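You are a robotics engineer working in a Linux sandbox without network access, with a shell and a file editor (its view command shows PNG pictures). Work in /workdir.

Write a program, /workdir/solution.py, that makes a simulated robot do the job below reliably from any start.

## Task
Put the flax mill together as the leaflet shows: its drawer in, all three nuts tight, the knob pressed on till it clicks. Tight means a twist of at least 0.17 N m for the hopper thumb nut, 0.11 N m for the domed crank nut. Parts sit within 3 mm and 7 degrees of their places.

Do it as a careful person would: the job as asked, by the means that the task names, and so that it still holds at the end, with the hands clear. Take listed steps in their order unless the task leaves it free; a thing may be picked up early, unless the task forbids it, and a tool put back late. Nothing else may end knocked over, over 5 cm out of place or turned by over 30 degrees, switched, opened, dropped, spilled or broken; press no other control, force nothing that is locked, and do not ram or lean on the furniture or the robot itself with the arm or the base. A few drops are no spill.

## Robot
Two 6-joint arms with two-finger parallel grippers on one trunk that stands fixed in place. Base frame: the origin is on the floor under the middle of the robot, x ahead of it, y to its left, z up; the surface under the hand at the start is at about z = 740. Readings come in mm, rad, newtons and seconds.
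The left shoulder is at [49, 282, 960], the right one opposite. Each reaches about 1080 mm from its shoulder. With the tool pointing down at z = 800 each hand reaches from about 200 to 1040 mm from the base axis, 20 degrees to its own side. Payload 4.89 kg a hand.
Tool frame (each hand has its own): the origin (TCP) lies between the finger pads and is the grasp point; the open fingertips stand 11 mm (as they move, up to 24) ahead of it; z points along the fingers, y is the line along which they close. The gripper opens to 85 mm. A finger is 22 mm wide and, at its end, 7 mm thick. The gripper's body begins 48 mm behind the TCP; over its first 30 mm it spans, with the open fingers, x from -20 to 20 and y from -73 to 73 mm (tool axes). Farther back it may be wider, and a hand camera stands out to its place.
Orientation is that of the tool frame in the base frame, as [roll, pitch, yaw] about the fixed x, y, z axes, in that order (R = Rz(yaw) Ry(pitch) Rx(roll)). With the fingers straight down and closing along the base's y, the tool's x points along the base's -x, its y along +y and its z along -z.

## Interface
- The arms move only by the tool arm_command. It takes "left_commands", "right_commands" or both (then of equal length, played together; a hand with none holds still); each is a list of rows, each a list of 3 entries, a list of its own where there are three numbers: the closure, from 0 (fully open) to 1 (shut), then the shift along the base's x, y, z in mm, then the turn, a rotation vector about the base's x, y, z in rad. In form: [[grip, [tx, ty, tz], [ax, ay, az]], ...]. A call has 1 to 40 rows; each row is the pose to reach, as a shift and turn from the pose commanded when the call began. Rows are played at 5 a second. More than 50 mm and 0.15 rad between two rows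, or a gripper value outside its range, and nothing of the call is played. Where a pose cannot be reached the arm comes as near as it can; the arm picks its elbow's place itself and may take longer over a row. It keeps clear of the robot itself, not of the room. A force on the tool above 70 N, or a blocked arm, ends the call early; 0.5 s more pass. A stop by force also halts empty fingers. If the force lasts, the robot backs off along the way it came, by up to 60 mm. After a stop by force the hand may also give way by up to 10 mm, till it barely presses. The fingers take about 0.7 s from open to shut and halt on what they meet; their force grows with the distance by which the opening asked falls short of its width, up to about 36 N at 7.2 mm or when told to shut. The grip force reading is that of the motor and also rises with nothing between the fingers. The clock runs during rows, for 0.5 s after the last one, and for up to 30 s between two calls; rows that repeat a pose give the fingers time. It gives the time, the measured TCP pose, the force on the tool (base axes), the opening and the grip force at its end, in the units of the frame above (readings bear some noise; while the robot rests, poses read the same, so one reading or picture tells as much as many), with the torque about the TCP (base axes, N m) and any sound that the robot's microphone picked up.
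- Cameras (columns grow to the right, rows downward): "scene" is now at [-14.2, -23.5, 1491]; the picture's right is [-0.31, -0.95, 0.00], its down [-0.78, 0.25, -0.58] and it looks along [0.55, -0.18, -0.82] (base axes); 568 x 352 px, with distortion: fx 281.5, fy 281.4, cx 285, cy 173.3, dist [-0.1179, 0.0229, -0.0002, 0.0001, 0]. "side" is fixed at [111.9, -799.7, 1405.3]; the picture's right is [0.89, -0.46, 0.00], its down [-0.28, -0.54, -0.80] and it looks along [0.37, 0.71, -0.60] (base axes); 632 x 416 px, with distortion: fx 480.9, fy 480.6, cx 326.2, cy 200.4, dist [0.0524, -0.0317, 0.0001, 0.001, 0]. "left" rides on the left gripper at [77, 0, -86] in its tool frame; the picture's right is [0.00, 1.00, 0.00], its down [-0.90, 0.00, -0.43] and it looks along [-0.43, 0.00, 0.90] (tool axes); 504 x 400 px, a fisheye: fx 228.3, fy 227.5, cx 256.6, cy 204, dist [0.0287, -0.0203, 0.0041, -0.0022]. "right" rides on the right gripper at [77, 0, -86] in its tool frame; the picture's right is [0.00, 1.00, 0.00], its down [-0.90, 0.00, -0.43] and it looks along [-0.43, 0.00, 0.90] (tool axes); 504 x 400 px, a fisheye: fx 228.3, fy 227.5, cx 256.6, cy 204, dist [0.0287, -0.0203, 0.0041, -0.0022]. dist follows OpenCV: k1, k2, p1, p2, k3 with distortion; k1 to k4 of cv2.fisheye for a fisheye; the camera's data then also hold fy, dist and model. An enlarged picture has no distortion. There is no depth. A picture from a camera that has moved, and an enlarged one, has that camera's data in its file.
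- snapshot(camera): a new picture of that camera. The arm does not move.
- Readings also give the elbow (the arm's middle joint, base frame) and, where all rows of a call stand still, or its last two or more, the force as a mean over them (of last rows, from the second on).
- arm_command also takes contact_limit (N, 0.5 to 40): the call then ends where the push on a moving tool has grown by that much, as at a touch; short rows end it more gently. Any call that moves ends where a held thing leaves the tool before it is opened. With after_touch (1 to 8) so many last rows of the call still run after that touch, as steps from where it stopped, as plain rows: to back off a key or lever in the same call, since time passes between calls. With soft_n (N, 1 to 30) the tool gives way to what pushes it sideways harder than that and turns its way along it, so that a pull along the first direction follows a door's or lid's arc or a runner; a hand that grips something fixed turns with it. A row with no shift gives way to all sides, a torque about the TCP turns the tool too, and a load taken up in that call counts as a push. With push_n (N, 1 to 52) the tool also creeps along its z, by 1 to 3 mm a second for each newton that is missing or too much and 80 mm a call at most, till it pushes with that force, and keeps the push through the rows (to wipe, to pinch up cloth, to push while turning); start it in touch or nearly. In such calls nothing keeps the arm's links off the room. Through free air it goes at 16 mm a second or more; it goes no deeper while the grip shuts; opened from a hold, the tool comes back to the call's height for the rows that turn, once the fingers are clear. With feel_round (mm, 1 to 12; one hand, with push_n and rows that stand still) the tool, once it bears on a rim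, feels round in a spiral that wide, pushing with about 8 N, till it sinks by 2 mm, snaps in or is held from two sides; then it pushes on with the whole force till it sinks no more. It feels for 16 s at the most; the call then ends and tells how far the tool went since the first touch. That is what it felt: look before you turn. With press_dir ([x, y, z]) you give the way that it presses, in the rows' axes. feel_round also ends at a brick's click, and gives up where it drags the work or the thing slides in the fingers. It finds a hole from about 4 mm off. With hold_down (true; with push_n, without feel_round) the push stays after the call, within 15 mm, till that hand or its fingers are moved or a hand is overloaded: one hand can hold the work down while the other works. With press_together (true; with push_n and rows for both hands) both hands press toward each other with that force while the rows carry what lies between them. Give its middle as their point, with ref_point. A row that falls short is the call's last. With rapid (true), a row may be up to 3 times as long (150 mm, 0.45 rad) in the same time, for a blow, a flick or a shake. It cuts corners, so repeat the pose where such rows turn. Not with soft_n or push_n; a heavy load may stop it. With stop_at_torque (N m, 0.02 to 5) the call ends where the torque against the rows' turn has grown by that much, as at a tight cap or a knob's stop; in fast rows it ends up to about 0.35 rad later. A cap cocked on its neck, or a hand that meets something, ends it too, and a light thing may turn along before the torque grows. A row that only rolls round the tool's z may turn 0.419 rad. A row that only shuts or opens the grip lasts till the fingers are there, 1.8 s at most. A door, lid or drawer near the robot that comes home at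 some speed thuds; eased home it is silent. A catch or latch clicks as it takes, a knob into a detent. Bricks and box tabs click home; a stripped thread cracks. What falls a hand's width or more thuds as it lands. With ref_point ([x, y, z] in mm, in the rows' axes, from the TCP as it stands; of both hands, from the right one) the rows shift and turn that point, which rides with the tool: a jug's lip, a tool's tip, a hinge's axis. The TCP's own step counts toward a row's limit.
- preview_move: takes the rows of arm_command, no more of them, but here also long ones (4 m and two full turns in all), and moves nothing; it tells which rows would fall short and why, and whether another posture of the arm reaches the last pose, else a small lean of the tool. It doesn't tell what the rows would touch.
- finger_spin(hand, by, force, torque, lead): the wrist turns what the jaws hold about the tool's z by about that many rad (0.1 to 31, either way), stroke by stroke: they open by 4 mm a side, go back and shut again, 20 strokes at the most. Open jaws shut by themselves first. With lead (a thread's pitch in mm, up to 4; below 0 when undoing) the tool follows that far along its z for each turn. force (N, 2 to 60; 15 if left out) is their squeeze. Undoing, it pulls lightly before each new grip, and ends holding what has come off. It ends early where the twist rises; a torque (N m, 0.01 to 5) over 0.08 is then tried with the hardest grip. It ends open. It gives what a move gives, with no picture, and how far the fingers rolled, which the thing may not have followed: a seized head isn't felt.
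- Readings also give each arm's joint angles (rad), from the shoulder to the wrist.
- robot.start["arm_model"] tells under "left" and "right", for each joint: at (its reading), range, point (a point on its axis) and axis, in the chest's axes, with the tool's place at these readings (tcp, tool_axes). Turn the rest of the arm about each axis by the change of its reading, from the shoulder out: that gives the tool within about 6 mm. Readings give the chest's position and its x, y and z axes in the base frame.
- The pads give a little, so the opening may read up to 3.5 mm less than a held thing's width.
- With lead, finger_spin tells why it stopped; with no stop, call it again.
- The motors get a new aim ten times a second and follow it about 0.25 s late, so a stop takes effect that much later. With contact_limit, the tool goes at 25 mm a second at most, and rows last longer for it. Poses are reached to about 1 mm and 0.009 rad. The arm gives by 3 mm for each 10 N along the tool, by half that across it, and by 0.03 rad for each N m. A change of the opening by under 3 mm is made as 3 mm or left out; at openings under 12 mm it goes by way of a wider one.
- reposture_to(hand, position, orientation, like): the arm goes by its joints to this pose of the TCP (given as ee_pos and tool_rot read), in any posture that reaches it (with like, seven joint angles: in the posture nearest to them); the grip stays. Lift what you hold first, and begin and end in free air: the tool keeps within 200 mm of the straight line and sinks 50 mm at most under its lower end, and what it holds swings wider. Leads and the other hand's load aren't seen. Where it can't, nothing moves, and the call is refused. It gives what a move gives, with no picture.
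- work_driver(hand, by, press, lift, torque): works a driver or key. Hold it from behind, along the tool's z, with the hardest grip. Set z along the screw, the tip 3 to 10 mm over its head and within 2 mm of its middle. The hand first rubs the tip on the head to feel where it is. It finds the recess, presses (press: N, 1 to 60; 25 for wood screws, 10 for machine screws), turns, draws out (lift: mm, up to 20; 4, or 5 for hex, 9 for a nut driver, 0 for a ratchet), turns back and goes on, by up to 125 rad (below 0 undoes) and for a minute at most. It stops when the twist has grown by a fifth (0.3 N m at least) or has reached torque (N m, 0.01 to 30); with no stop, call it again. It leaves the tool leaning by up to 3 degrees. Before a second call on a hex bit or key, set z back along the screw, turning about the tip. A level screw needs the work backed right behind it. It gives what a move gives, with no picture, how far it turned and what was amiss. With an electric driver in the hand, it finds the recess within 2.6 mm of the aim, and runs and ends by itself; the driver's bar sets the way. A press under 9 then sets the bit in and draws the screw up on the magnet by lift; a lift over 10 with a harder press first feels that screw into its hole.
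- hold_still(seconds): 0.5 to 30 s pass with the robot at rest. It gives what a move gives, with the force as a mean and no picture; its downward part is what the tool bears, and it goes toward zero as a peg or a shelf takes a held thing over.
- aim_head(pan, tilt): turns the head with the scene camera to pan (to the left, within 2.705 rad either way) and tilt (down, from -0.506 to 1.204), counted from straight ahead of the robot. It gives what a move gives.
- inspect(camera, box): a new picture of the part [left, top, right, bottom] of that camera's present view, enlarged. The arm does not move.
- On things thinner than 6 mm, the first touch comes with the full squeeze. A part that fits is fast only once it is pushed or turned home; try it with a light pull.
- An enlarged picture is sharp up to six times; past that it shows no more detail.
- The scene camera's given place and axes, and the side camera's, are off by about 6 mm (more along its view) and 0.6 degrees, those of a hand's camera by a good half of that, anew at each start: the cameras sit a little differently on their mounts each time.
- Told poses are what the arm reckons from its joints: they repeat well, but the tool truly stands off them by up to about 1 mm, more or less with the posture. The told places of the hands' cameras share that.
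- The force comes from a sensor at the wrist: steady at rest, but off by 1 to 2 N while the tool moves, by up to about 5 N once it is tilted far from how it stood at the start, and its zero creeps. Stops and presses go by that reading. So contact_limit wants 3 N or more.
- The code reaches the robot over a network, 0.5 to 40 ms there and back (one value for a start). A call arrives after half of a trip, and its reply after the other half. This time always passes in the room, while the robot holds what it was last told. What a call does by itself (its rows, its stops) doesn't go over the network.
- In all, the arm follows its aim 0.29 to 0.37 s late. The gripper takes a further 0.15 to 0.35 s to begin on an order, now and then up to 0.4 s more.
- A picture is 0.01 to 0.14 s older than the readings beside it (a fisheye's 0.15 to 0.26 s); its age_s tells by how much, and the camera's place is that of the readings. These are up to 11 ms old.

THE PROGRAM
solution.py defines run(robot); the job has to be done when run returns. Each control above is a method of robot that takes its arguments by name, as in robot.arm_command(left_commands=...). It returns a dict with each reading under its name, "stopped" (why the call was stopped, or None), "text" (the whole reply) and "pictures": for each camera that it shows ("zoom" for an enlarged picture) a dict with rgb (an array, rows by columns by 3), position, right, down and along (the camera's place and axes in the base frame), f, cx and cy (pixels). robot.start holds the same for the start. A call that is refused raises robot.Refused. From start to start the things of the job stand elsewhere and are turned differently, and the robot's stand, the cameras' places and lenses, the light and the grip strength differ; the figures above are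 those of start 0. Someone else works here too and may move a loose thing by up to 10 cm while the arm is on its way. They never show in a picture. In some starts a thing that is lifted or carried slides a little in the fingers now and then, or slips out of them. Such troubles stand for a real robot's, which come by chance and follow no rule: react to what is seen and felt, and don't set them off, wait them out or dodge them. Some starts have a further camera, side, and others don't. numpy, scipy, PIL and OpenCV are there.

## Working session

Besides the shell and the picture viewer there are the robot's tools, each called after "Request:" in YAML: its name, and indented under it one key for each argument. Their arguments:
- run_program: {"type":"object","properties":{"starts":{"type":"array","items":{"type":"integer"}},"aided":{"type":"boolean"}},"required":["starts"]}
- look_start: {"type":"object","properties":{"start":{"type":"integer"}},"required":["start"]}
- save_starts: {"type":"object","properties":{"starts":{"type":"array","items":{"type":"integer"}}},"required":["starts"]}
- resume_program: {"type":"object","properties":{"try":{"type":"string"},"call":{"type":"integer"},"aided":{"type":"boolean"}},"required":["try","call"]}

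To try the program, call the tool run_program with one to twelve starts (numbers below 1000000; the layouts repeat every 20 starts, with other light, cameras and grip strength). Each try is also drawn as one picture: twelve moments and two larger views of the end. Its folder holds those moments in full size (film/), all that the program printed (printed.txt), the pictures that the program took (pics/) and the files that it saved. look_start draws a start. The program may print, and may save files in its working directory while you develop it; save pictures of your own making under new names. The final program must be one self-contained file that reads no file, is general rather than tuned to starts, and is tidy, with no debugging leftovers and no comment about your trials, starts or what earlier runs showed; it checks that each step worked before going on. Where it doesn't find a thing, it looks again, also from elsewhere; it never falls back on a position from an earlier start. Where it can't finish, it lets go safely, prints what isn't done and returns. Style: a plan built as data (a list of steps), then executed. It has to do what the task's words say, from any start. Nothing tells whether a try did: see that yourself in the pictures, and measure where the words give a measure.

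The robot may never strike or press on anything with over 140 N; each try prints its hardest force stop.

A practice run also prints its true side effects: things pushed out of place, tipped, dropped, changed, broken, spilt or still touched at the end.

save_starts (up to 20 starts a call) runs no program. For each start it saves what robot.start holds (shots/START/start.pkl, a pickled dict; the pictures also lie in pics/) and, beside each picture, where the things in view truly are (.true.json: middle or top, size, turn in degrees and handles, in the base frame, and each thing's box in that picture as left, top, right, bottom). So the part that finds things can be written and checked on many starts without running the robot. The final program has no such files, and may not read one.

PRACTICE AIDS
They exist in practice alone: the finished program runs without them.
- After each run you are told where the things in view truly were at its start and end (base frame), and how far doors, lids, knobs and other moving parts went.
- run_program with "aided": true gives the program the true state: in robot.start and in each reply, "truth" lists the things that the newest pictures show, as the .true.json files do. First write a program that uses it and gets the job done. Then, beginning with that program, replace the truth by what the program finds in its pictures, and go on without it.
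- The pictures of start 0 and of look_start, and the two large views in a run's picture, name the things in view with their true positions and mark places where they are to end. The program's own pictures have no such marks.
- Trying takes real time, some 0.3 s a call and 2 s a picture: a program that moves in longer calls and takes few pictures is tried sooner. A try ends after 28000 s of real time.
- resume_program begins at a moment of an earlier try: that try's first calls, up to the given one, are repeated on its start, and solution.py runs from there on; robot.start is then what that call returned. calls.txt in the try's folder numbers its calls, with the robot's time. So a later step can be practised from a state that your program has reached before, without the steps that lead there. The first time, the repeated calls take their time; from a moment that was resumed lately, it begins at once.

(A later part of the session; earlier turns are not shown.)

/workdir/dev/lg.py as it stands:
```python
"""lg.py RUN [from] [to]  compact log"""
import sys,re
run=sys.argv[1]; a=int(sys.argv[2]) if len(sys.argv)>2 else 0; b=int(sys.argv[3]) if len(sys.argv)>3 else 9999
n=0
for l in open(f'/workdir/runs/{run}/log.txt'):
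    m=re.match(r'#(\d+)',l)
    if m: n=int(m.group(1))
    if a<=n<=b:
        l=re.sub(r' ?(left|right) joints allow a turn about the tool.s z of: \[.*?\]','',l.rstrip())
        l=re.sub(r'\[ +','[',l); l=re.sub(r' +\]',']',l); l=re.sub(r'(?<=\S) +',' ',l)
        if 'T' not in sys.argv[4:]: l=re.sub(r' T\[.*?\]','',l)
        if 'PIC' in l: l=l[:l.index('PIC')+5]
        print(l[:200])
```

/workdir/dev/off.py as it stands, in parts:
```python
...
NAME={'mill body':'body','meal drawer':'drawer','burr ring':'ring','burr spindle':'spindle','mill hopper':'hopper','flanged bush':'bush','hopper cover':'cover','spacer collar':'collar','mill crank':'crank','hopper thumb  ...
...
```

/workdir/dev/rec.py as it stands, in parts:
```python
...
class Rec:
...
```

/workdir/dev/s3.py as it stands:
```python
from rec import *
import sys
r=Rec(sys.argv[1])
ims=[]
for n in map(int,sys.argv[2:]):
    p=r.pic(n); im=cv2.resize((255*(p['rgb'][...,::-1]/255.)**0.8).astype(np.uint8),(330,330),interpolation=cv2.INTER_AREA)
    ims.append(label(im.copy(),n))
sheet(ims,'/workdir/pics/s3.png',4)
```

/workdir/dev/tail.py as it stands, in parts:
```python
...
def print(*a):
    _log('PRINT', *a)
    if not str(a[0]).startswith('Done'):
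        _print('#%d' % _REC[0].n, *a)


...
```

Request:
run_program:
  starts: [43,60,61,62,64,65,66,67,68,69,70,79]
  aided: true

```text
start 43: the program ran to its end; ended at 908 s after 540 calls; force stops 0; side effects: none; picture: runs/038_start43/film.png
truly, at the start (base frame, mm): mill body middle [584.0, -65.0, 789.0], turned -97.0 degrees; burr ring middle [377.0, -25.0, 751.0], turned -154.0 degrees; burr spindle middle [679.0, -52.0, 792.0], turned 14.0 degrees; mill hopper middle [616.0, 141.0, 766.0], turned -110.0 degrees; flanged bush middle [504.0, -216.0, 751.0], turned 20.0 degrees; hopper cover middle [388.0, -146.0, 744.0], turned -82.0 degrees; spacer collar middle [513.0, -338.0, 745.0], turned 176.0 degrees; mill crank middle [381.0, -348.0, 752.0], turned 85.0 degrees; meal drawer middle [460.0, 212.0, 761.0], turned -176.0 degrees; hopper thumb nut middle [679.0, -177.0, 747.0], turned 75.0 degrees; hopper thumb nut middle [624.0, -258.0, 747.0], turned 70.0 degrees; domed crank nut middle [545.0, -233.0, 749.0], turned 1.0 degrees; crank knob middle [596.0, -310.0, 756.0], turned 165.0 degrees; leaflet middle [850.0, -72.0, 873.0], turned -87.0 degrees
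truly, at the end (base frame, mm): mill body middle [582.0, -66.0, 789.0], turned -98.0 degrees; burr ring middle [583.0, -65.0, 819.0], turned -98.0 degrees; burr spindle middle [583.0, -66.0, 860.0], turned 173.0 degrees; mill hopper middle [583.0, -66.0, 846.0], turned -97.0 degrees; flanged bush middle [583.0, -66.0, 871.0], turned 28.0 degrees; hopper cover middle [583.0, -66.0, 876.0], turned -74.0 degrees; spacer collar middle [583.0, -66.0, 888.0], turned -147.0 degrees; mill crank middle [578.0, -102.0, 903.0], turned -97.0 degrees; meal drawer middle [563.0, -62.0, 773.0], turned -97.0 degrees; hopper thumb nut middle [591.0, 0.0, 833.0], turned -33.0 degrees; hopper thumb nut middle [574.0, -131.0, 833.0], turned -18.0 degrees; domed crank nut middle [583.0, -66.0, 911.0], turned -61.0 degrees; crank knob middle [573.0, -138.0, 914.0], turned -158.0 degrees
#62 Trying to start the drawer in its slot: the drawer is not where it was.
last step 20 calls 540 clock 908.0 MB 268

start 60: the program ran to its end; ended at 686 s after 451 calls; force stops 0; side effects: none; picture: runs/038_start60/film.png
truly, at the start (base frame, mm): mill body middle [581.0, -113.0, 789.0], turned 111.0 degrees; burr ring middle [439.0, -99.0, 751.0], turned 149.0 degrees; burr spindle middle [714.0, 132.0, 792.0], turned 139.0 degrees; mill hopper middle [624.0, 77.0, 766.0], turned -89.0 degrees; flanged bush middle [409.0, -244.0, 751.0], turned -62.0 degrees; hopper cover middle [449.0, -457.0, 744.0], turned -62.0 degrees; spacer collar middle [401.0, 0.0, 745.0], turned 43.0 degrees; mill crank middle [639.0, -257.0, 752.0], turned -149.0 degrees; meal drawer middle [482.0, 165.0, 761.0], turned -62.0 degrees; hopper thumb nut middle [518.0, 19.0, 747.0],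 turned -58.0 degrees; hopper thumb nut middle [551.0, -262.0, 747.0], turned -152.0 degrees; domed crank nut middle [489.0, -349.0, 749.0], turned -130.0 degrees; crank knob middle [677.0, -381.0, 756.0], turned 52.0 degrees; leaflet middle [864.0, -155.0, 873.0], turned -90.0 degrees
truly, at the end (base frame, mm): mill body middle [498.0, -276.0, 789.0], turned -175.0 degrees; burr ring middle [498.0, -276.0, 819.0], turned -177.0 degrees; burr spindle middle [498.0, -276.0, 860.0], turned 156.0 degrees; mill hopper middle [498.0, -276.0, 846.0], turned 5.0 degrees; flanged bush middle [498.0, -276.0, 871.0], turned -12.0 degrees; hopper cover middle [498.0, -277.0, 876.0], turned 47.0 degrees; spacer collar middle [498.0, -277.0, 887.0], turned 52.0 degrees; mill crank middle [463.0, -261.0, 900.0], turned 156.0 degrees; meal drawer middle [496.0, -256.0, 773.0], turned -176.0 degrees; hopper thumb nut middle [564.0, -271.0, 833.0], turned -141.0 degrees; hopper thumb nut middle [432.0, -282.0, 833.0], turned -83.0 degrees; domed crank nut middle [497.0, -276.0, 917.0], turned -9.0 degrees; crank knob middle [677.0, -381.0, 756.0], turned 52.0 degrees; leaflet middle [864.0, -155.0, 873.0], turned -90.0 degrees
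#368 Trying to start the domed nut: the right hand did not get there: out of reach.
#377 Trying to start the domed nut: the right hand did not get there: out of reach.
#386 Trying to start the domed nut: the right hand did not get there: out of reach.
#395 Trying to start the domed nut: the right hand did not get there: out of reach.
#404 Trying to start the domed nut: the right hand did not get there: out of reach.
#413 Trying to start the domed nut: the right hand did not get there: out of reach.
#422 Trying to start the domed nut: the right hand did not get there: out of reach.
#431 Trying to start the domed nut: the right hand did not get there: out of reach.
#440 Trying to start the domed nut: the right hand did not get there: out of reach.
#451 Not done: start the domed nut; tighten the domed nut; set the knob on its pin; swing the crank to where the leaflet shows it; press the knob till it clicks; level the crank; take the hands away.
last step 14 calls 451 clock 685.5 MB 256

start 61: the program ran to its end; ended at 957 s after 568 calls; force stops 0; side effects: none; picture: runs/038_start61/film.png
truly, at the start (base frame, mm): mill body middle [515.0, 80.0, 789.0], turned -29.0 degrees; burr ring middle [670.0, 185.0, 751.0], turned -139.0 degrees; burr spindle middle [336.0, 88.0, 792.0], turned -121.0 degrees; mill hopper middle [617.0, 332.0, 766.0], turned -65.0 degrees; flanged bush middle [668.0, -143.0, 751.0], turned -117.0 degrees; hopper cover middle [380.0, -94.0, 744.0], turned 114.0 degrees; spacer collar middle [526.0, -264.0, 745.0], turned -103.0 degrees; mill crank middle [549.0, -68.0, 752.0], turned 175.0 degrees; meal drawer middle [439.0, 302.0, 761.0], turned 94.0 degrees; hopper thumb nut middle [674.0, -29.0, 747.0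], turned -19.0 degrees; hopper thumb nut middle [664.0, -97.0, 747.0], turned 57.0 degrees; domed crank nut middle [463.0, -85.0, 749.0], turned -130.0 degrees; crank knob middle [480.0, -143.0, 756.0], turned 58.0 degrees
truly, at the end (base frame, mm): mill body middle [515.0, 80.0, 789.0], turned -29.0 degrees; burr ring middle [515.0, 80.0, 819.0], turned 150.0 degrees; burr spindle middle [515.0, 80.0, 861.0], turned 62.0 degrees; mill hopper middle [515.0, 80.0, 846.0], turned -29.0 degrees; flanged bush middle [515.0, 80.0, 871.0], turned -106.0 degrees; hopper cover middle [515.0, 81.0, 876.0], turned 130.0 degrees; spacer collar middle [516.0, 80.0, 888.0], turned -78.0 degrees; mill crank middle [548.0, 63.0, 903.0], turned -28.0 degrees; meal drawer middle [506.0, 63.0, 773.0], turned -29.0 degrees; hopper thumb nut middle [573.0, 48.0, 833.0], turned -57.0 degrees; hopper thumb nut middle [457.0, 112.0, 833.0], turned -28.0 degrees; domed crank nut middle [516.0, 80.0, 911.0], turned -122.0 degrees; crank knob middle [581.0, 46.0, 912.0], turned 88.0 degrees; orange ring cup middle [390.0, -770.0, 754.0], turned -90.0 degrees; pink ring cup middle [495.0, -770.0, 754.0], turned -90.0 degrees
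#118 Trying to seat the burr ring: the ring is not where it was.
last step 20 calls 568 clock 956.9 MB 293

start 62: the program ran to its end; ended at 940 s after 579 calls; force stops 0; side effects: none; picture: runs/038_start62/film.png
truly, at the start (base frame, mm): mill body middle [542.0, -43.0, 789.0], turned -101.0 degrees; burr ring middle [342.0, 68.0, 751.0], turned 4.0 degrees; burr spindle middle [323.0, 243.0, 792.0], turned -47.0 degrees; mill hopper middle [558.0, 248.0, 766.0], turned 116.0 degrees; flanged bush middle [370.0, -117.0, 751.0], turned 85.0 degrees; hopper cover middle [592.0, -298.0, 744.0], turned -55.0 degrees; spacer collar middle [416.0, 120.0, 745.0], turned 174.0 degrees; mill crank middle [333.0, -293.0, 752.0], turned 96.0 degrees; meal drawer middle [403.0, 237.0, 761.0], turned 179.0 degrees; hopper thumb nut middle [391.0, -234.0, 747.0], turned 118.0 degrees; hopper thumb nut middle [382.0, -393.0, 747.0], turned 95.0 degrees; domed crank nut middle [361.0, -38.0, 749.0], turned -177.0 degrees; crank knob middle [407.0, -2.0, 756.0], turned -78.0 degrees; leaflet middle [767.0, -179.0, 873.0], turned -93.0 degrees
truly, at the end (base frame, mm): mill body middle [542.0, -44.0, 789.0], turned -100.0 degrees; burr ring middle [542.0, -43.0, 819.0], turned -99.0 degrees; burr spindle middle [542.0, -44.0, 861.0], turned 83.0 degrees; mill hopper middle [542.0, -44.0, 846.0], turned 80.0 degrees; flanged bush middle [542.0, -44.0, 872.0], turned 90.0 degrees; hopper cover middle [542.0, -44.0, 876.0], turned -19.0 degrees; spacer collar middle [542.0, -45.0, 888.0], turned 150.0 degrees; mill crank middle [537.0, -82.0, 902.0], turned -97.0 degrees; meal drawer middle [522.0, -39.0, 773.0], turned -100.0 degrees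; hopper thumb nut middle [553.0, 21.0, 833.0], turned -171.0 degrees; hopper thumb nut middle [530.0, -109.0, 833.0], turned -158.0 degrees; domed crank nut middle [542.0, -46.0, 911.0], turned -172.0 degrees; crank knob middle [533.0, -118.0, 912.0], turned -135.0 degrees
#333 Trying to put the cover on: the cover has left the fingers.
last step 20 calls 579 clock 940.0 MB 276

start 64: the program ran to its end; ended at 818 s after 504 calls; force stops 0; side effects: none; picture: runs/038_start64/film.png
truly, at the start (base frame, mm): mill body middle [499.0, -182.0, 789.0], turned -173.0 degrees; burr ring middle [271.0, 37.0, 751.0], turned 92.0 degrees; burr spindle middle [331.0, 264.0, 792.0], turned 44.0 degrees; mill hopper middle [461.0, 294.0, 766.0], turned -130.0 degrees; flanged bush middle [330.0, -165.0, 751.0], turned 112.0 degrees; hopper cover middle [252.0, -78.0, 744.0], turned 170.0 degrees; spacer collar middle [279.0, 105.0, 745.0], turned -167.0 degrees; mill crank middle [320.0, -52.0, 752.0], turned -78.0 degrees; meal drawer middle [537.0, 56.0, 761.0], turned 109.0 degrees; hopper thumb nut middle [335.0, -300.0, 747.0], turned 101.0 degrees; hopper thumb nut middle [568.0, -297.0, 747.0], turned -41.0 degrees; domed crank nut middle [519.0, -28.0, 749.0], turned -71.0 degrees; crank knob middle [420.0, 34.0, 756.0], turned 9.0 degrees; leaflet middle [739.0, -28.0, 873.0], turned -95.0 degrees
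truly, at the end (base frame, mm): mill body middle [499.0, -183.0, 789.0], turned -173.0 degrees; burr ring middle [499.0, -183.0, 819.0], turned 5.0 degrees; burr spindle middle [499.0, -183.0, 860.0], turned 97.0 degrees; mill hopper middle [499.0, -183.0, 846.0], turned -174.0 degrees; flanged bush middle [499.0, -183.0, 871.0], turned 105.0 degrees; hopper cover middle [499.0, -183.0, 876.0], turned 147.0 degrees; spacer collar middle [499.0, -183.0, 888.0], turned 162.0 degrees; mill crank middle [462.0, -188.0, 903.0], turned -173.0 degrees; meal drawer middle [497.0, -163.0, 773.0], turned -173.0 degrees; hopper thumb nut middle [565.0, -175.0, 833.0], turned 114.0 degrees; hopper thumb nut middle [433.0, -190.0, 833.0], turned -87.0 degrees; domed crank nut middle [498.0, -184.0, 911.0], turned -136.0 degrees; crank knob middle [426.0, -192.0, 913.0], turned -15.0 degrees
last step 20 calls 504 clock 817.9 MB 240

start 65: the program ran to its end; ended at 983 s after 581 calls; force stops 0; side effects: none; picture: runs/038_start65/film.png
truly, at the start (base frame, mm): mill body middle [323.0, -27.0, 789.0], turned 155.0 degrees; burr ring middle [247.0, 317.0, 751.0], turned -12.0 degrees; burr spindle middle [406.0, 326.0, 792.0], turned 88.0 degrees; mill hopper middle [501.0, 284.0, 766.0], turned 87.0 degrees; flanged bush middle [242.0, -311.0, 751.0], turned 17.0 degrees; hopper cover middle [390.0, -227.0, 744.0], turned -29.0 degrees; spacer collar middle [453.0, 80.0, 745.0], turned 9.0 degrees; mill crank middle [473.0, -32.0, 752.0], turned 61.0 degrees; meal drawer middle [282.0, 170.0, 761.0], turned -171.0 degrees; hopper thumb nut middle [289.0, -270.0, 747.0], turned 104.0 degrees; hopper thumb nut middle [550.0, -196.0, 747.0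], turned -49.0 degrees; domed crank nut middle [550.0, -71.0, 749.0], turned -52.0 degrees; crank knob middle [455.0, -139.0, 756.0], turned 135.0 degrees; leaflet middle [723.0, 121.0, 873.0], turned -99.0 degrees
truly, at the end (base frame, mm): mill body middle [322.0, -29.0, 789.0], turned 156.0 degrees; burr ring middle [322.0, -28.0, 819.0], turned -24.0 degrees; burr spindle middle [322.0, -29.0, 861.0], turned 64.0 degrees; mill hopper middle [323.0, -29.0, 846.0], turned -25.0 degrees; flanged bush middle [322.0, -29.0, 871.0], turned 148.0 degrees; hopper cover middle [323.0, -29.0, 876.0], turned 6.0 degrees; spacer collar middle [322.0, -29.0, 888.0], turned -5.0 degrees; mill crank middle [289.0, -12.0, 903.0], turned 155.0 degrees; meal drawer middle [330.0, -11.0, 773.0], turned 156.0 degrees; hopper thumb nut middle [382.0, -56.0, 833.0], turned 66.0 degrees; hopper thumb nut middle [262.0, -2.0, 833.0], turned -68.0 degrees; domed crank nut middle [322.0, -28.0, 911.0], turned 151.0 degrees; crank knob middle [256.0, 4.0, 913.0], turned 170.0 degrees
last step 20 calls 581 clock 982.6 MB 269

start 66: the program ran to its end; ended at 774 s after 467 calls; force stops 0; side effects: none; picture: runs/038_start66/film.png
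truly, at the start (base frame, mm): mill body middle [538.0, -86.0, 789.0], turned 11.0 degrees; burr ring middle [313.0, -123.0, 751.0], turned 76.0 degrees; burr spindle middle [397.0, -164.0, 792.0], turned -65.0 degrees; mill hopper middle [633.0, 191.0, 766.0], turned -97.0 degrees; flanged bush middle [403.0, -86.0, 751.0], turned 132.0 degrees; hopper cover middle [544.0, -341.0, 744.0], turned 157.0 degrees; spacer collar middle [407.0, -224.0, 745.0], turned -70.0 degrees; mill crank middle [689.0, -294.0, 752.0], turned -64.0 degrees; meal drawer middle [380.0, 320.0, 761.0], turned 105.0 degrees; hopper thumb nut middle [282.0, -194.0, 747.0], turned -25.0 degrees; hopper thumb nut middle [488.0, -438.0, 747.0], turned -144.0 degrees; domed crank nut middle [431.0, -306.0, 749.0], turned -124.0 degrees; crank knob middle [343.0, -56.0, 756.0], turned -155.0 degrees; leaflet middle [812.0, 5.0, 873.0], turned -88.0 degrees
truly, at the end (base frame, mm): mill body middle [538.0, -85.0, 789.0], turned 11.0 degrees; burr ring middle [538.0, -85.0, 819.0], turned 9.0 degrees; burr spindle middle [539.0, -84.0, 861.0], turned -169.0 degrees; mill hopper middle [539.0, -85.0, 846.0], turned -169.0 degrees; flanged bush middle [539.0, -84.0, 872.0], turned 134.0 degrees; hopper cover middle [539.0, -84.0, 876.0], turned -177.0 degrees; spacer collar middle [540.0, -84.0, 888.0], turned -66.0 degrees; mill crank middle [577.0, -77.0, 902.0], turned 11.0 degrees; meal drawer middle [541.0, -105.0, 773.0], turned 11.0 degrees; hopper thumb nut middle [473.0, -97.0, 833.0], turned -46.0 degrees; hopper thumb nut middle [603.0, -73.0, 833.0], turned -110.0 degrees; domed crank nut middle [541.0, -84.0, 911.0], turned -69.0 degrees; crank knob middle [613.0, -70.0, 912.0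], turned -158.0 degrees
last step 20 calls 467 clock 773.6 MB 255

start 67: the program ran to its end; ended at 860 s after 512 calls; force stops 0; side effects: none; picture: runs/038_start67/film.png
truly, at the start (base frame, mm): mill body middle [514.0, -50.0, 789.0], turned 95.0 degrees; burr ring middle [260.0, 188.0, 751.0], turned 162.0 degrees; burr spindle middle [369.0, 38.0, 792.0], turned -159.0 degrees; mill hopper middle [425.0, 181.0, 766.0], turned -99.0 degrees; flanged bush middle [363.0, -255.0, 751.0], turned -13.0 degrees; hopper cover middle [451.0, -302.0, 744.0], turned 7.0 degrees; spacer collar middle [254.0, -192.0, 745.0], turned 88.0 degrees; mill crank middle [548.0, 210.0, 752.0], turned -48.0 degrees; meal drawer middle [274.0, 366.0, 761.0], turned -175.0 degrees; hopper thumb nut middle [371.0, -151.0, 747.0], turned -29.0 degrees; hopper thumb nut middle [520.0, 137.0, 747.0], turned -15.0 degrees; domed crank nut middle [477.0, -176.0, 749.0], turned 35.0 degrees; crank knob middle [344.0, -17.0, 756.0], turned -156.0 degrees; leaflet middle [743.0, 63.0, 873.0], turned -91.0 degrees
truly, at the end (base frame, mm): mill body middle [451.0, -58.0, 789.0], turned 95.0 degrees; burr ring middle [451.0, -58.0, 819.0], turned 95.0 degrees; burr spindle middle [452.0, -57.0, 861.0], turned -178.0 degrees; mill hopper middle [452.0, -57.0, 846.0], turned -85.0 degrees; flanged bush middle [452.0, -57.0, 872.0], turned 7.0 degrees; hopper cover middle [452.0, -57.0, 876.0], turned 41.0 degrees; spacer collar middle [452.0, -57.0, 888.0], turned 88.0 degrees; mill crank middle [450.0, -19.0, 902.0], turned 92.0 degrees; meal drawer middle [471.0, -55.0, 773.0], turned 95.0 degrees; hopper thumb nut middle [457.0, -123.0, 833.0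], turned -141.0 degrees; hopper thumb nut middle [446.0, 8.0, 833.0], turned -63.0 degrees; domed crank nut middle [452.0, -56.0, 912.0], turned 93.0 degrees; crank knob middle [448.0, 17.0, 911.0], turned -151.0 degrees
last step 20 calls 512 clock 859.6 MB 264

start 68: the program ran to its end; ended at 901 s after 539 calls; force stops 0; side effects: none; picture: runs/038_start68/film.png
truly, at the start (base frame, mm): mill body middle [461.0, -45.0, 789.0], turned -88.0 degrees; burr ring middle [497.0, 94.0, 751.0], turned 173.0 degrees; burr spindle middle [437.0, -182.0, 792.0], turned 161.0 degrees; mill hopper middle [497.0, 253.0, 766.0], turned 93.0 degrees; flanged bush middle [505.0, -246.0, 751.0], turned -16.0 degrees; hopper cover middle [269.0, -111.0, 744.0], turned -143.0 degrees; spacer collar middle [577.0, -327.0, 745.0], turned 50.0 degrees; mill crank middle [261.0, -312.0, 752.0], turned -75.0 degrees; meal drawer middle [356.0, 173.0, 761.0], turned 14.0 degrees; hopper thumb nut middle [374.0, -104.0, 747.0], turned -52.0 degrees; hopper thumb nut middle [345.0, -51.0, 747.0], turned 34.0 degrees; domed crank nut middle [412.0, -278.0, 749.0], turned -1.0 degrees; crank knob middle [573.0, -122.0, 756.0], turned 153.0 degrees; leaflet middle [753.0, -45.0, 873.0], turned -92.0 degrees
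truly, at the end (base frame, mm): mill body middle [461.0, -45.0, 789.0], turned -87.0 degrees; burr ring middle [461.0, -45.0, 819.0], turned 95.0 degrees; burr spindle middle [462.0, -46.0, 861.0], turned 4.0 degrees; mill hopper middle [462.0, -45.0, 846.0], turned 93.0 degrees; flanged bush middle [462.0, -45.0, 872.0], turned 13.0 degrees; hopper cover middle [462.0, -45.0, 876.0], turned 144.0 degrees; spacer collar middle [462.0, -46.0, 888.0], turned 109.0 degrees; mill crank middle [465.0, -83.0, 902.0], turned -86.0 degrees; meal drawer middle [441.0, -46.0, 773.0], turned -87.0 degrees; hopper thumb nut middle [465.0, -111.0, 833.0], turned -147.0 degrees; hopper thumb nut middle [458.0, 21.0, 833.0], turned -173.0 degrees; domed crank nut middle [463.0, -47.0, 911.0], turned -48.0 degrees; crank knob middle [467.0, -120.0, 912.0], turned 170.0 degrees
last step 20 calls 539 clock 901.0 MB 256

start 69: the program ran to its end; ended at 871 s after 491 calls; force stops 0; side effects: none; picture: runs/038_start69/film.png
truly, at the start (base frame, mm): mill body middle [707.0, -12.0, 789.0], turned -88.0 degrees; burr ring middle [762.0, 186.0, 751.0], turned -82.0 degrees; burr spindle middle [576.0, -246.0, 792.0], turned -12.0 degrees; mill hopper middle [773.0, 323.0, 766.0], turned -159.0 degrees; flanged bush middle [581.0, -138.0, 751.0], turned 132.0 degrees; hopper cover middle [590.0, 57.0, 744.0], turned 29.0 degrees; spacer collar middle [790.0, -205.0, 745.0], turned 95.0 degrees; mill crank middle [512.0, -329.0, 752.0], turned 147.0 degrees; meal drawer middle [581.0, 225.0, 761.0], turned -43.0 degrees; hopper thumb nut middle [627.0, -345.0, 747.0], turned -7.0 degrees; hopper thumb nut middle [501.0, 114.0, 747.0], turned 74.0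 degrees; domed crank nut middle [589.0, -296.0, 749.0], turned -56.0 degrees; crank knob middle [803.0, 25.0, 756.0], turned 169.0 degrees
truly, at the end (base frame, mm): mill body middle [708.0, -12.0, 789.0], turned -89.0 degrees; burr ring middle [707.0, -12.0, 819.0], turned -90.0 degrees; burr spindle middle [707.0, -13.0, 860.0], turned 92.0 degrees; mill hopper middle [708.0, -12.0, 846.0], turned 91.0 degrees; flanged bush middle [707.0, -13.0, 872.0], turned 177.0 degrees; hopper cover middle [708.0, -12.0, 876.0], turned 16.0 degrees; spacer collar middle [707.0, -13.0, 888.0], turned 147.0 degrees; mill crank middle [708.0, -50.0, 903.0], turned -88.0 degrees; meal drawer middle [688.0, -12.0, 773.0], turned -89.0 degrees; hopper thumb nut middle [709.0, -78.0, 833.0], turned -87.0 degrees; hopper thumb nut middle [706.0, 54.0, 833.0], turned -162.0 degrees; domed crank nut middle [707.0, -14.0, 911.0], turned -49.0 degrees; crank knob middle [709.0, -87.0, 913.0], turned 169.0 degrees
last step 20 calls 491 clock 870.8 MB 258

start 70: the program ran to its end; ended at 1170 s after 717 calls; force stops 0; side effects: none; picture: runs/038_start70/film.png
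truly, at the start (base frame, mm): mill body middle [550.0, -42.0, 789.0], turned 39.0 degrees; burr ring middle [378.0, -29.0, 751.0], turned 179.0 degrees; burr spindle middle [389.0, 116.0, 792.0], turned 170.0 degrees; mill hopper middle [577.0, 218.0, 766.0], turned -77.0 degrees; flanged bush middle [664.0, -208.0, 751.0], turned 61.0 degrees; hopper cover middle [350.0, -114.0, 744.0], turned 0.0 degrees; spacer collar middle [453.0, -236.0, 745.0], turned 159.0 degrees; mill crank middle [328.0, 37.0, 752.0], turned -165.0 degrees; meal drawer middle [447.0, 293.0, 761.0], turned 105.0 degrees; hopper thumb nut middle [551.0, 89.0, 747.0], turned -162.0 degrees; hopper thumb nut middle [614.0, -171.0, 747.0], turned 169.0 degrees; domed crank nut middle [542.0, -232.0, 749.0], turned 1.0 degrees; crank knob middle [290.0, -44.0, 756.0], turned 37.0 degrees; leaflet middle [807.0, -120.0, 873.0], turned -93.0 degrees
truly, at the end (base frame, mm): mill body middle [549.0, -42.0, 789.0], turned 39.0 degrees; burr ring middle [549.0, -41.0, 819.0], turned -141.0 degrees; burr spindle middle [550.0, -41.0, 861.0], turned 37.0 degrees; mill hopper middle [550.0, -41.0, 846.0], turned -141.0 degrees; flanged bush middle [550.0, -41.0, 872.0], turned 85.0 degrees; hopper cover middle [550.0, -41.0, 876.0], turned -81.0 degrees; spacer collar middle [551.0, -40.0, 888.0], turned 177.0 degrees; mill crank middle [581.0, -18.0, 902.0], turned 37.0 degrees; meal drawer middle [562.0, -57.0, 773.0], turned 39.0 degrees; hopper thumb nut middle [497.0, -83.0, 833.0], turned 135.0 degrees; hopper thumb nut middle [601.0, -1.0, 833.0], turned 149.0 degrees; domed crank nut middle [552.0, -40.0, 912.0], turned 77.0 degrees; crank knob middle [610.0, 4.0, 911.0], turned 62.0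 degrees
#252 Trying to start the second thumb nut: the thumb nut has left the fingers.
#405 Trying to put the cover on: the cover sits askew in the fingers.
#527 Trying to put the crank on: the crank has left the fingers.
last step 20 calls 717 clock 1170.5 MB 294

start 79: the program ran to its end; ended at 860 s after 529 calls; force stops 0; side effects: none; picture: runs/038_start79/film.png
truly, at the start (base frame, mm): mill body middle [365.0, 181.0, 789.0], turned 172.0 degrees; burr ring middle [606.0, 64.0, 751.0], turned -58.0 degrees; burr spindle middle [440.0, 32.0, 792.0], turned -147.0 degrees; mill hopper middle [520.0, 323.0, 766.0], turned -89.0 degrees; flanged bush middle [461.0, -109.0, 751.0], turned -79.0 degrees; hopper cover middle [365.0, -217.0, 744.0], turned -125.0 degrees; spacer collar middle [593.0, -128.0, 745.0], turned 59.0 degrees; mill crank middle [333.0, 17.0, 752.0], turned 103.0 degrees; meal drawer middle [389.0, 323.0, 761.0], turned 109.0 degrees; hopper thumb nut middle [418.0, -127.0, 747.0], turned -19.0 degrees; hopper thumb nut middle [593.0, -236.0, 747.0], turned -122.0 degrees; domed crank nut middle [488.0, -37.0, 749.0], turned -146.0 degrees; crank knob middle [519.0, 47.0, 756.0], turned -99.0 degrees; leaflet middle [808.0, 11.0, 873.0], turned -89.0 degrees
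truly, at the end (base frame, mm): mill body middle [364.0, 180.0, 789.0], turned 171.0 degrees; burr ring middle [363.0, 180.0, 819.0], turned -8.0 degrees; burr spindle middle [364.0, 180.0, 860.0], turned 172.0 degrees; mill hopper middle [364.0, 180.0, 846.0], turned 171.0 degrees; flanged bush middle [364.0, 180.0, 872.0], turned -42.0 degrees; hopper cover middle [364.0, 180.0, 876.0], turned -90.0 degrees; spacer collar middle [364.0, 180.0, 888.0], turned 107.0 degrees; mill crank middle [327.0, 186.0, 903.0], turned 172.0 degrees; meal drawer middle [367.0, 200.0, 773.0], turned 171.0 degrees; hopper thumb nut middle [299.0, 190.0, 833.0], turned -5.0 degrees; hopper thumb nut middle [429.0, 170.0, 833.0], turned -144.0 degrees; domed crank nut middle [363.0, 181.0, 911.0], turned -167.0 degrees; crank knob middle [291.0, 191.0, 913.0], turned -105.0 degrees
last step 20 calls 529 clock 860.3 MB 248
```

```bash
cd /workdir/dev; grep -a -E "sight_mill body|set_up_camera|PRINT|draw_body" ../runs/038_start60/log.txt | cut -c1-130 | awk 'NR<=14 || NR>=30' | head -44; python3 lg.py 038_start60 352 378 | cut -c1-260
```

```text
#26 t25 set_up_camera>park>travel R10 [ 399.7 -499.4 1089.5] y-0 o85.1 F[ 1.1  0.  -0.1] T[ 0.02  0.18 -0.01] 
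#28 t27 set_up_camera>travel L7 [ 603.7   -1.9 1070.5] y-0 o85.1 F[-0.4 -0.2 -0.2] T[ 0.03 -0.07 -0.01] 
#29 t27 set_up_camera PIC l [117, 72, 255, 210]
#31 t29 set_up_camera>travel L6 [ 602.7 -161.5 1069.9] y-0 o85.1 F[-0.9 -0.1 -0.9] T[ 0.   -0.1  -0.01] 
#32 t29 set_up_camera PIC l [217, 68, 361, 212]
#34 t31 set_up_camera>travel L7 [ 527.4 -132.5  874.9] y21 o85.1 F[-0.2 -0.1 -0.2] T[ 0.01 -0.05 -0.01] 
#35 t31 set_up_camera PIC l [139, 152, 373, 387]
#37 t37 set_up_camera>travel L24 [639.8 -90.2 875.3] y-159 o85.1 F[-0.5  0.1 -0.4] T[-0.02 -0.09 -0.01] 
#38 t37 set_up_camera PIC l [139, 153, 373, 387]
   = set_up_camera [ 0. 45.] mount [1.1 0.3 3. ] [0.1 0.3 0.3] body [ 579.9 -113.4  740. ] y-69.0 t0.0 ERR [-1.1 -0.4  0. ] y0.0 t
#40 t44 set_up_camera>park>travel L20 [ 400.   499.7 1089.8] y0 o85.1 F[-0.6 -0.4 -0.4] T[ 0.06 -0.09 -0.01] 
#42 t47 set_up_camera>travel R10 [ 600.4 -223.4 1069.9] y-0 o85.1 F[ 0.8  0.1 -0.1] T[-0.02  0.12  0.  ] 
#43 t47 set_up_camera PIC r [257, 72, 396, 210]
#45 t49 set_up_camera>travel R6 [ 599.8  -43.6 1070. ] y-0 o85.1 F[ 0.8 -0.2 -0.4] T[0.05 0.11 0.  ] 
   = sight_mill body [ 579.6 -113.2  740. ] y110.9 t0.0 ERR [-0.4 -0.2 -0. ] y-0.1 tt0
PRINT Done: put the hopper on.
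   = sight_mill body [ 579.6 -111.3  740. ] y111.0 t0.0 ERR [-0.4  1.7 -0. ] y-0.0 tt0
PRINT Done: start the first thumb nut.
PRINT Done: tighten the first thumb nut.
   = sight_mill body [ 579.  -112.3  740. ] y110.6 t0.0 ERR [-1.   0.7 -0. ] y-0.4 tt0
PRINT Done: start the second thumb nut.
PRINT Done: tighten the second thumb nut.
   = sight_mill body [ 578.4 -112.2  740. ] y111.1 t0.0 ERR [-0.6  0.8  0. ] y0.1 tt0
PRINT Done: put the flanged bush in.
   = sight_mill body [ 578.1 -112.4  740. ] y111.6 t0.0 ERR [-0.9  0.6  0. ] y0.6 tt0
PRINT Done: put the cover on.
   = sight_mill body [ 577.5 -112.2  740. ] y111.1 t0.0 ERR [-1.5  0.8  0. ] y0.1 tt0
PRINT Done: put the spacer collar on.
   = sight_mill body [ 577.3 -112.7  740. ] y111.1 t0.0 ERR [-1.7  0.3  0. ] y0.1 tt0
PRINT Done: put the crank on.
   = sight_mill body [ 578.4 -112.1  740. ] y110.8 t0.0 ERR [-0.6  0.9 -0. ] y-0.2 tt0
PRINT Trying to start the domed nut: the right hand did not get there: out of reach.
PRINT Trying to start the domed nut: the right hand did not get there: out of reach.
PRINT Trying to start the domed nut: the right hand did not get there: out of reach.
PRINT Trying to start the domed nut: the right hand did not get there: out of reach.
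PRINT Trying to start the domed nut: the right hand did not get there: out of reach.
PRINT Trying to start the domed nut: the right hand did not get there: out of reach.
PRINT Trying to start the domed nut: the right hand did not get there: out of reach.
PRINT Trying to start the domed nut: the right hand did not get there: out of reach.
PRINT Trying to start the domed nut: the right hand did not get there: out of reach.
PRINT Not done: start the domed nut; tighten the domed nut; set the knob on its pin; swing the crank to where the leaflet shows it
#352 t605 pick>look_at_load PIC r
      match domed nut 0.43 moved [0. 0.3 0.]
   = pick True score 0.46 domed nut [489.1 -347.6 740.] y-14.9 t0.0 ERR [0.1 1.4 -0.] y0.0 tt0 HOLD [0.1 -0.8 18.2]
#354 t614 inspect_host>travel R36 [499.2 -98.5 954.4] y171 o23.7 F[0. 0.2 -0.4]
#355 t614 inspect_host>sight_mill PIC r
      match mill 0.34 moved [1.2 0.6 0.]
      match mill 0.34 moved [1.2 0.6 0.]
   = sight_mill body [578.4 -112.1 740.] y110.8 t0.0 ERR [-0.6 0.9 -0.] y-0.2 tt0
#356 t614 cpu3 inspect_host PIC r
      match spindle 0.44 moved [-1.8 -0.4 0.]
   = inspect_host spindle [577.6 -111.9 808.] y-45.8 t0.2 ERR [-1.4 1.1 -0.] y-1.8 tt1
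#358 t620 lower R7 [577.4 -111.7 948.1] y171 o23.7 F[-0.1 -0.2 0.]
#359 t620 lower>sight_load>look_at_load PIC r
   = sight_load domed nut [578. -112. 923.1] y170.7 t1.6 ERR [1. -0. 2.1] y0.0 tt0 HOLD [-0.3 0.4 18.1]
#361 t622 lower R4 [577. -111.9 935.6] y171 o23.7 F[0.8 0.4 0.9] contact=5 STOP 4 (right): TOUCH
#363 t639 lower R3 [578.8 -113.2 935.2] y171 o23.7 F[-0.7 1.9 6.] push_n=6 feel_ro=3 the right tool went since the first touch: [1.8, -1.4, -0.4]
#365 t640 lower>rise R1 [578.8 -113.2 935.3] y171 o23.7 F[0.2 0.7 0.1] contact=5 STOP 1 (right): TOUCH
#367 t643 inspect_host>travel R9 [545.1 -109.3 955.2] y171 o23.7 F[6.4 -6.7 7.1]
#368 t644 inspect_host>travel R1 [545.1 -109.3 954.9] y171 o23.7 F[6.5 -6.7 6.6]
PRINT Trying to start the domed nut: the right hand did not get there: out of reach.
#370 t645 start_afresh>let_go L1 [400.1 499.6 1089.9] y-0 o65.5 F[-0.1 -0.3 0.] contact=30
#372 t646 start_afresh>let_go>come_up>travel L1 [400.1 499.6 1089.9] y-0 o65.5 F[-0.3 -0.4 -0.2]
#374 t646 start_afresh>let_go R1 [544.9 -109. 954.6] y171 o23.7 F[6.3 -6.7 5.7] contact=30
#376 t647 start_afresh>let_go>come_up>travel R1 [540.1 -109.6 955.] y171 o23.7 F[5.6 -7.1 5.5]
#377 t648 start_afresh>let_go>come_up>travel R1 [539.9 -109.8 954.9] y171 o23.7 F[5.4 -7.7 5.9]
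PRINT Trying to start the domed nut: the right hand did not get there: out of reach.
```

```bash
cd /workdir/dev; cat > h2.py <<'EOF'
from rec import *
r=Rec(sys.argv[1]); kinds=sys.argv[2].split(',')
for n in map(int,sys.argv[3:]):
    t=r.calls[n][4].get('truth') or []
    print(n,[(NAME[x['name']],[int(c) for c in x['centre']],int(x['yaw']),x.get('tilt')) for x in t if NAME.get(x['name']) in kinds])
EOF
python3 h2.py 038_start60 "domed nut,spindle,crank,body" 358 361 363 365 367 368 376 377 386 395 440 451; python3 lg.py 038_start60 440 460 | cut -c1-200; python3 s3.py 038_start60 355 356 359
```

```text
358 [('body', [579, -113, 789], 111, 0), ('spindle', [579, -113, 860], 136, 1), ('crank', [551, -87, 899], 136, 13), ('domed nut', [577, -112, 930], 56, 0)]
361 [('body', [579, -113, 789], 111, 0), ('spindle', [578, -113, 860], 136, 1), ('crank', [551, -86, 899], 136, 13), ('domed nut', [577, -113, 917], 55, 1)]
363 [('body', [579, -113, 789], 111, 0), ('spindle', [579, -114, 860], 135, 0), ('crank', [553, -87, 900], 134, 12), ('domed nut', [579, -114, 917], 54, 0)]
365 [('body', [579, -113, 789], 111, 0), ('spindle', [579, -114, 860], 134, 0), ('crank', [553, -87, 900], 134, 12), ('domed nut', [579, -114, 917], 53, 0)]
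367 [('body', [572, -115, 796], 109, 6), ('spindle', [560, -114, 882], 135, 16), ('crank', [525, -85, 911], 133, 27), ('domed nut', [546, -110, 937], 52, 15)]
368 [('body', [572, -115, 796], 109, 6), ('spindle', [560, -114, 882], 135, 16), ('crank', [525, -86, 911], 133, 27), ('domed nut', [546, -110, 937], 52, 16)]
376 [('body', [569, -116, 797], 108, 8), ('spindle', [556, -115, 882], 135, 17), ('crank', [520, -86, 910], 133, 28), ('domed nut', [540, -111, 937], 52, 17)]
377 [('body', [568, -117, 797], 108, 8), ('spindle', [555, -116, 882], 135, 17), ('crank', [519, -87, 910], 133, 28), ('domed nut', [540, -111, 937], 52, 17)]
386 [('body', [568, -116, 797], 108, 7), ('spindle', [555, -116, 882], 135, 17), ('crank', [519, -86, 910], 133, 28), ('domed nut', [540, -111, 936], 52, 17)]
395 [('body', [568, -116, 797], 108, 7), ('spindle', [555, -116, 882], 135, 17), ('crank', [519, -86, 909], 133, 28), ('domed nut', [540, -111, 936], 52, 17)]
440 [('body', [566, -115, 796], 107, 7), ('spindle', [554, -115, 881], 135, 16), ('crank', [519, -86, 909], 133, 27), ('domed nut', [539, -110, 936], 52, 16)]
451 [('body', [498, -276, 789], -175, 0), ('spindle', [498, -276, 860], 156, 1), ('crank', [463, -261, 900], 156, 12), ('domed nut', [497, -276, 917], -9, 1)]
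#440 t679 start_afresh>let_go>come_up>travel R1 [538.9 -109.4 954.] y171 o23.7 F[4.6 -6.1 3.]
PRINT Trying to start the domed nut: the right hand did not get there: out of reach.
#442 t680 withdraw>let_go L1 [400.2 500.7 1090.4] y0 o65.5 F[-0.1 -0.1 -0.7] contact=30
#444 t680 withdraw>let_go>come_up>travel L1 [400.2 500.7 1090.4] y0 o65.5 F[-0.1 -0.2 -0.9]
#446 t681 withdraw>let_go R1 [538.9 -109.4 954.] y171 o23.7 F[4.5 -6.1 2.9] contact=30
#448 t682 withdraw>let_go>come_up>travel R1 [538.9 -109.4 954.] y171 o23.7 F[4.4 -6.1 2.8]
#449 t683 withdraw>let_go>come_up>travel R1 [538.9 -109.4 954.] y171 o23.7 F[4.5 -5.8 2.7]
#451 t686 withdraw>park>travel R21 [481. -267.1 1007.9] y101 o0.0 F[0.6 0.6 0.1] STOP 9 (right): the held thing left the tool; the commanded pose is now the measured one
PRINT Not done: start the domed nut; tighten the domed nut; set the knob on its pin; swing the crank to where the leaflet shows it; press the knob till it clicks; level the crank; take the hands away.
```

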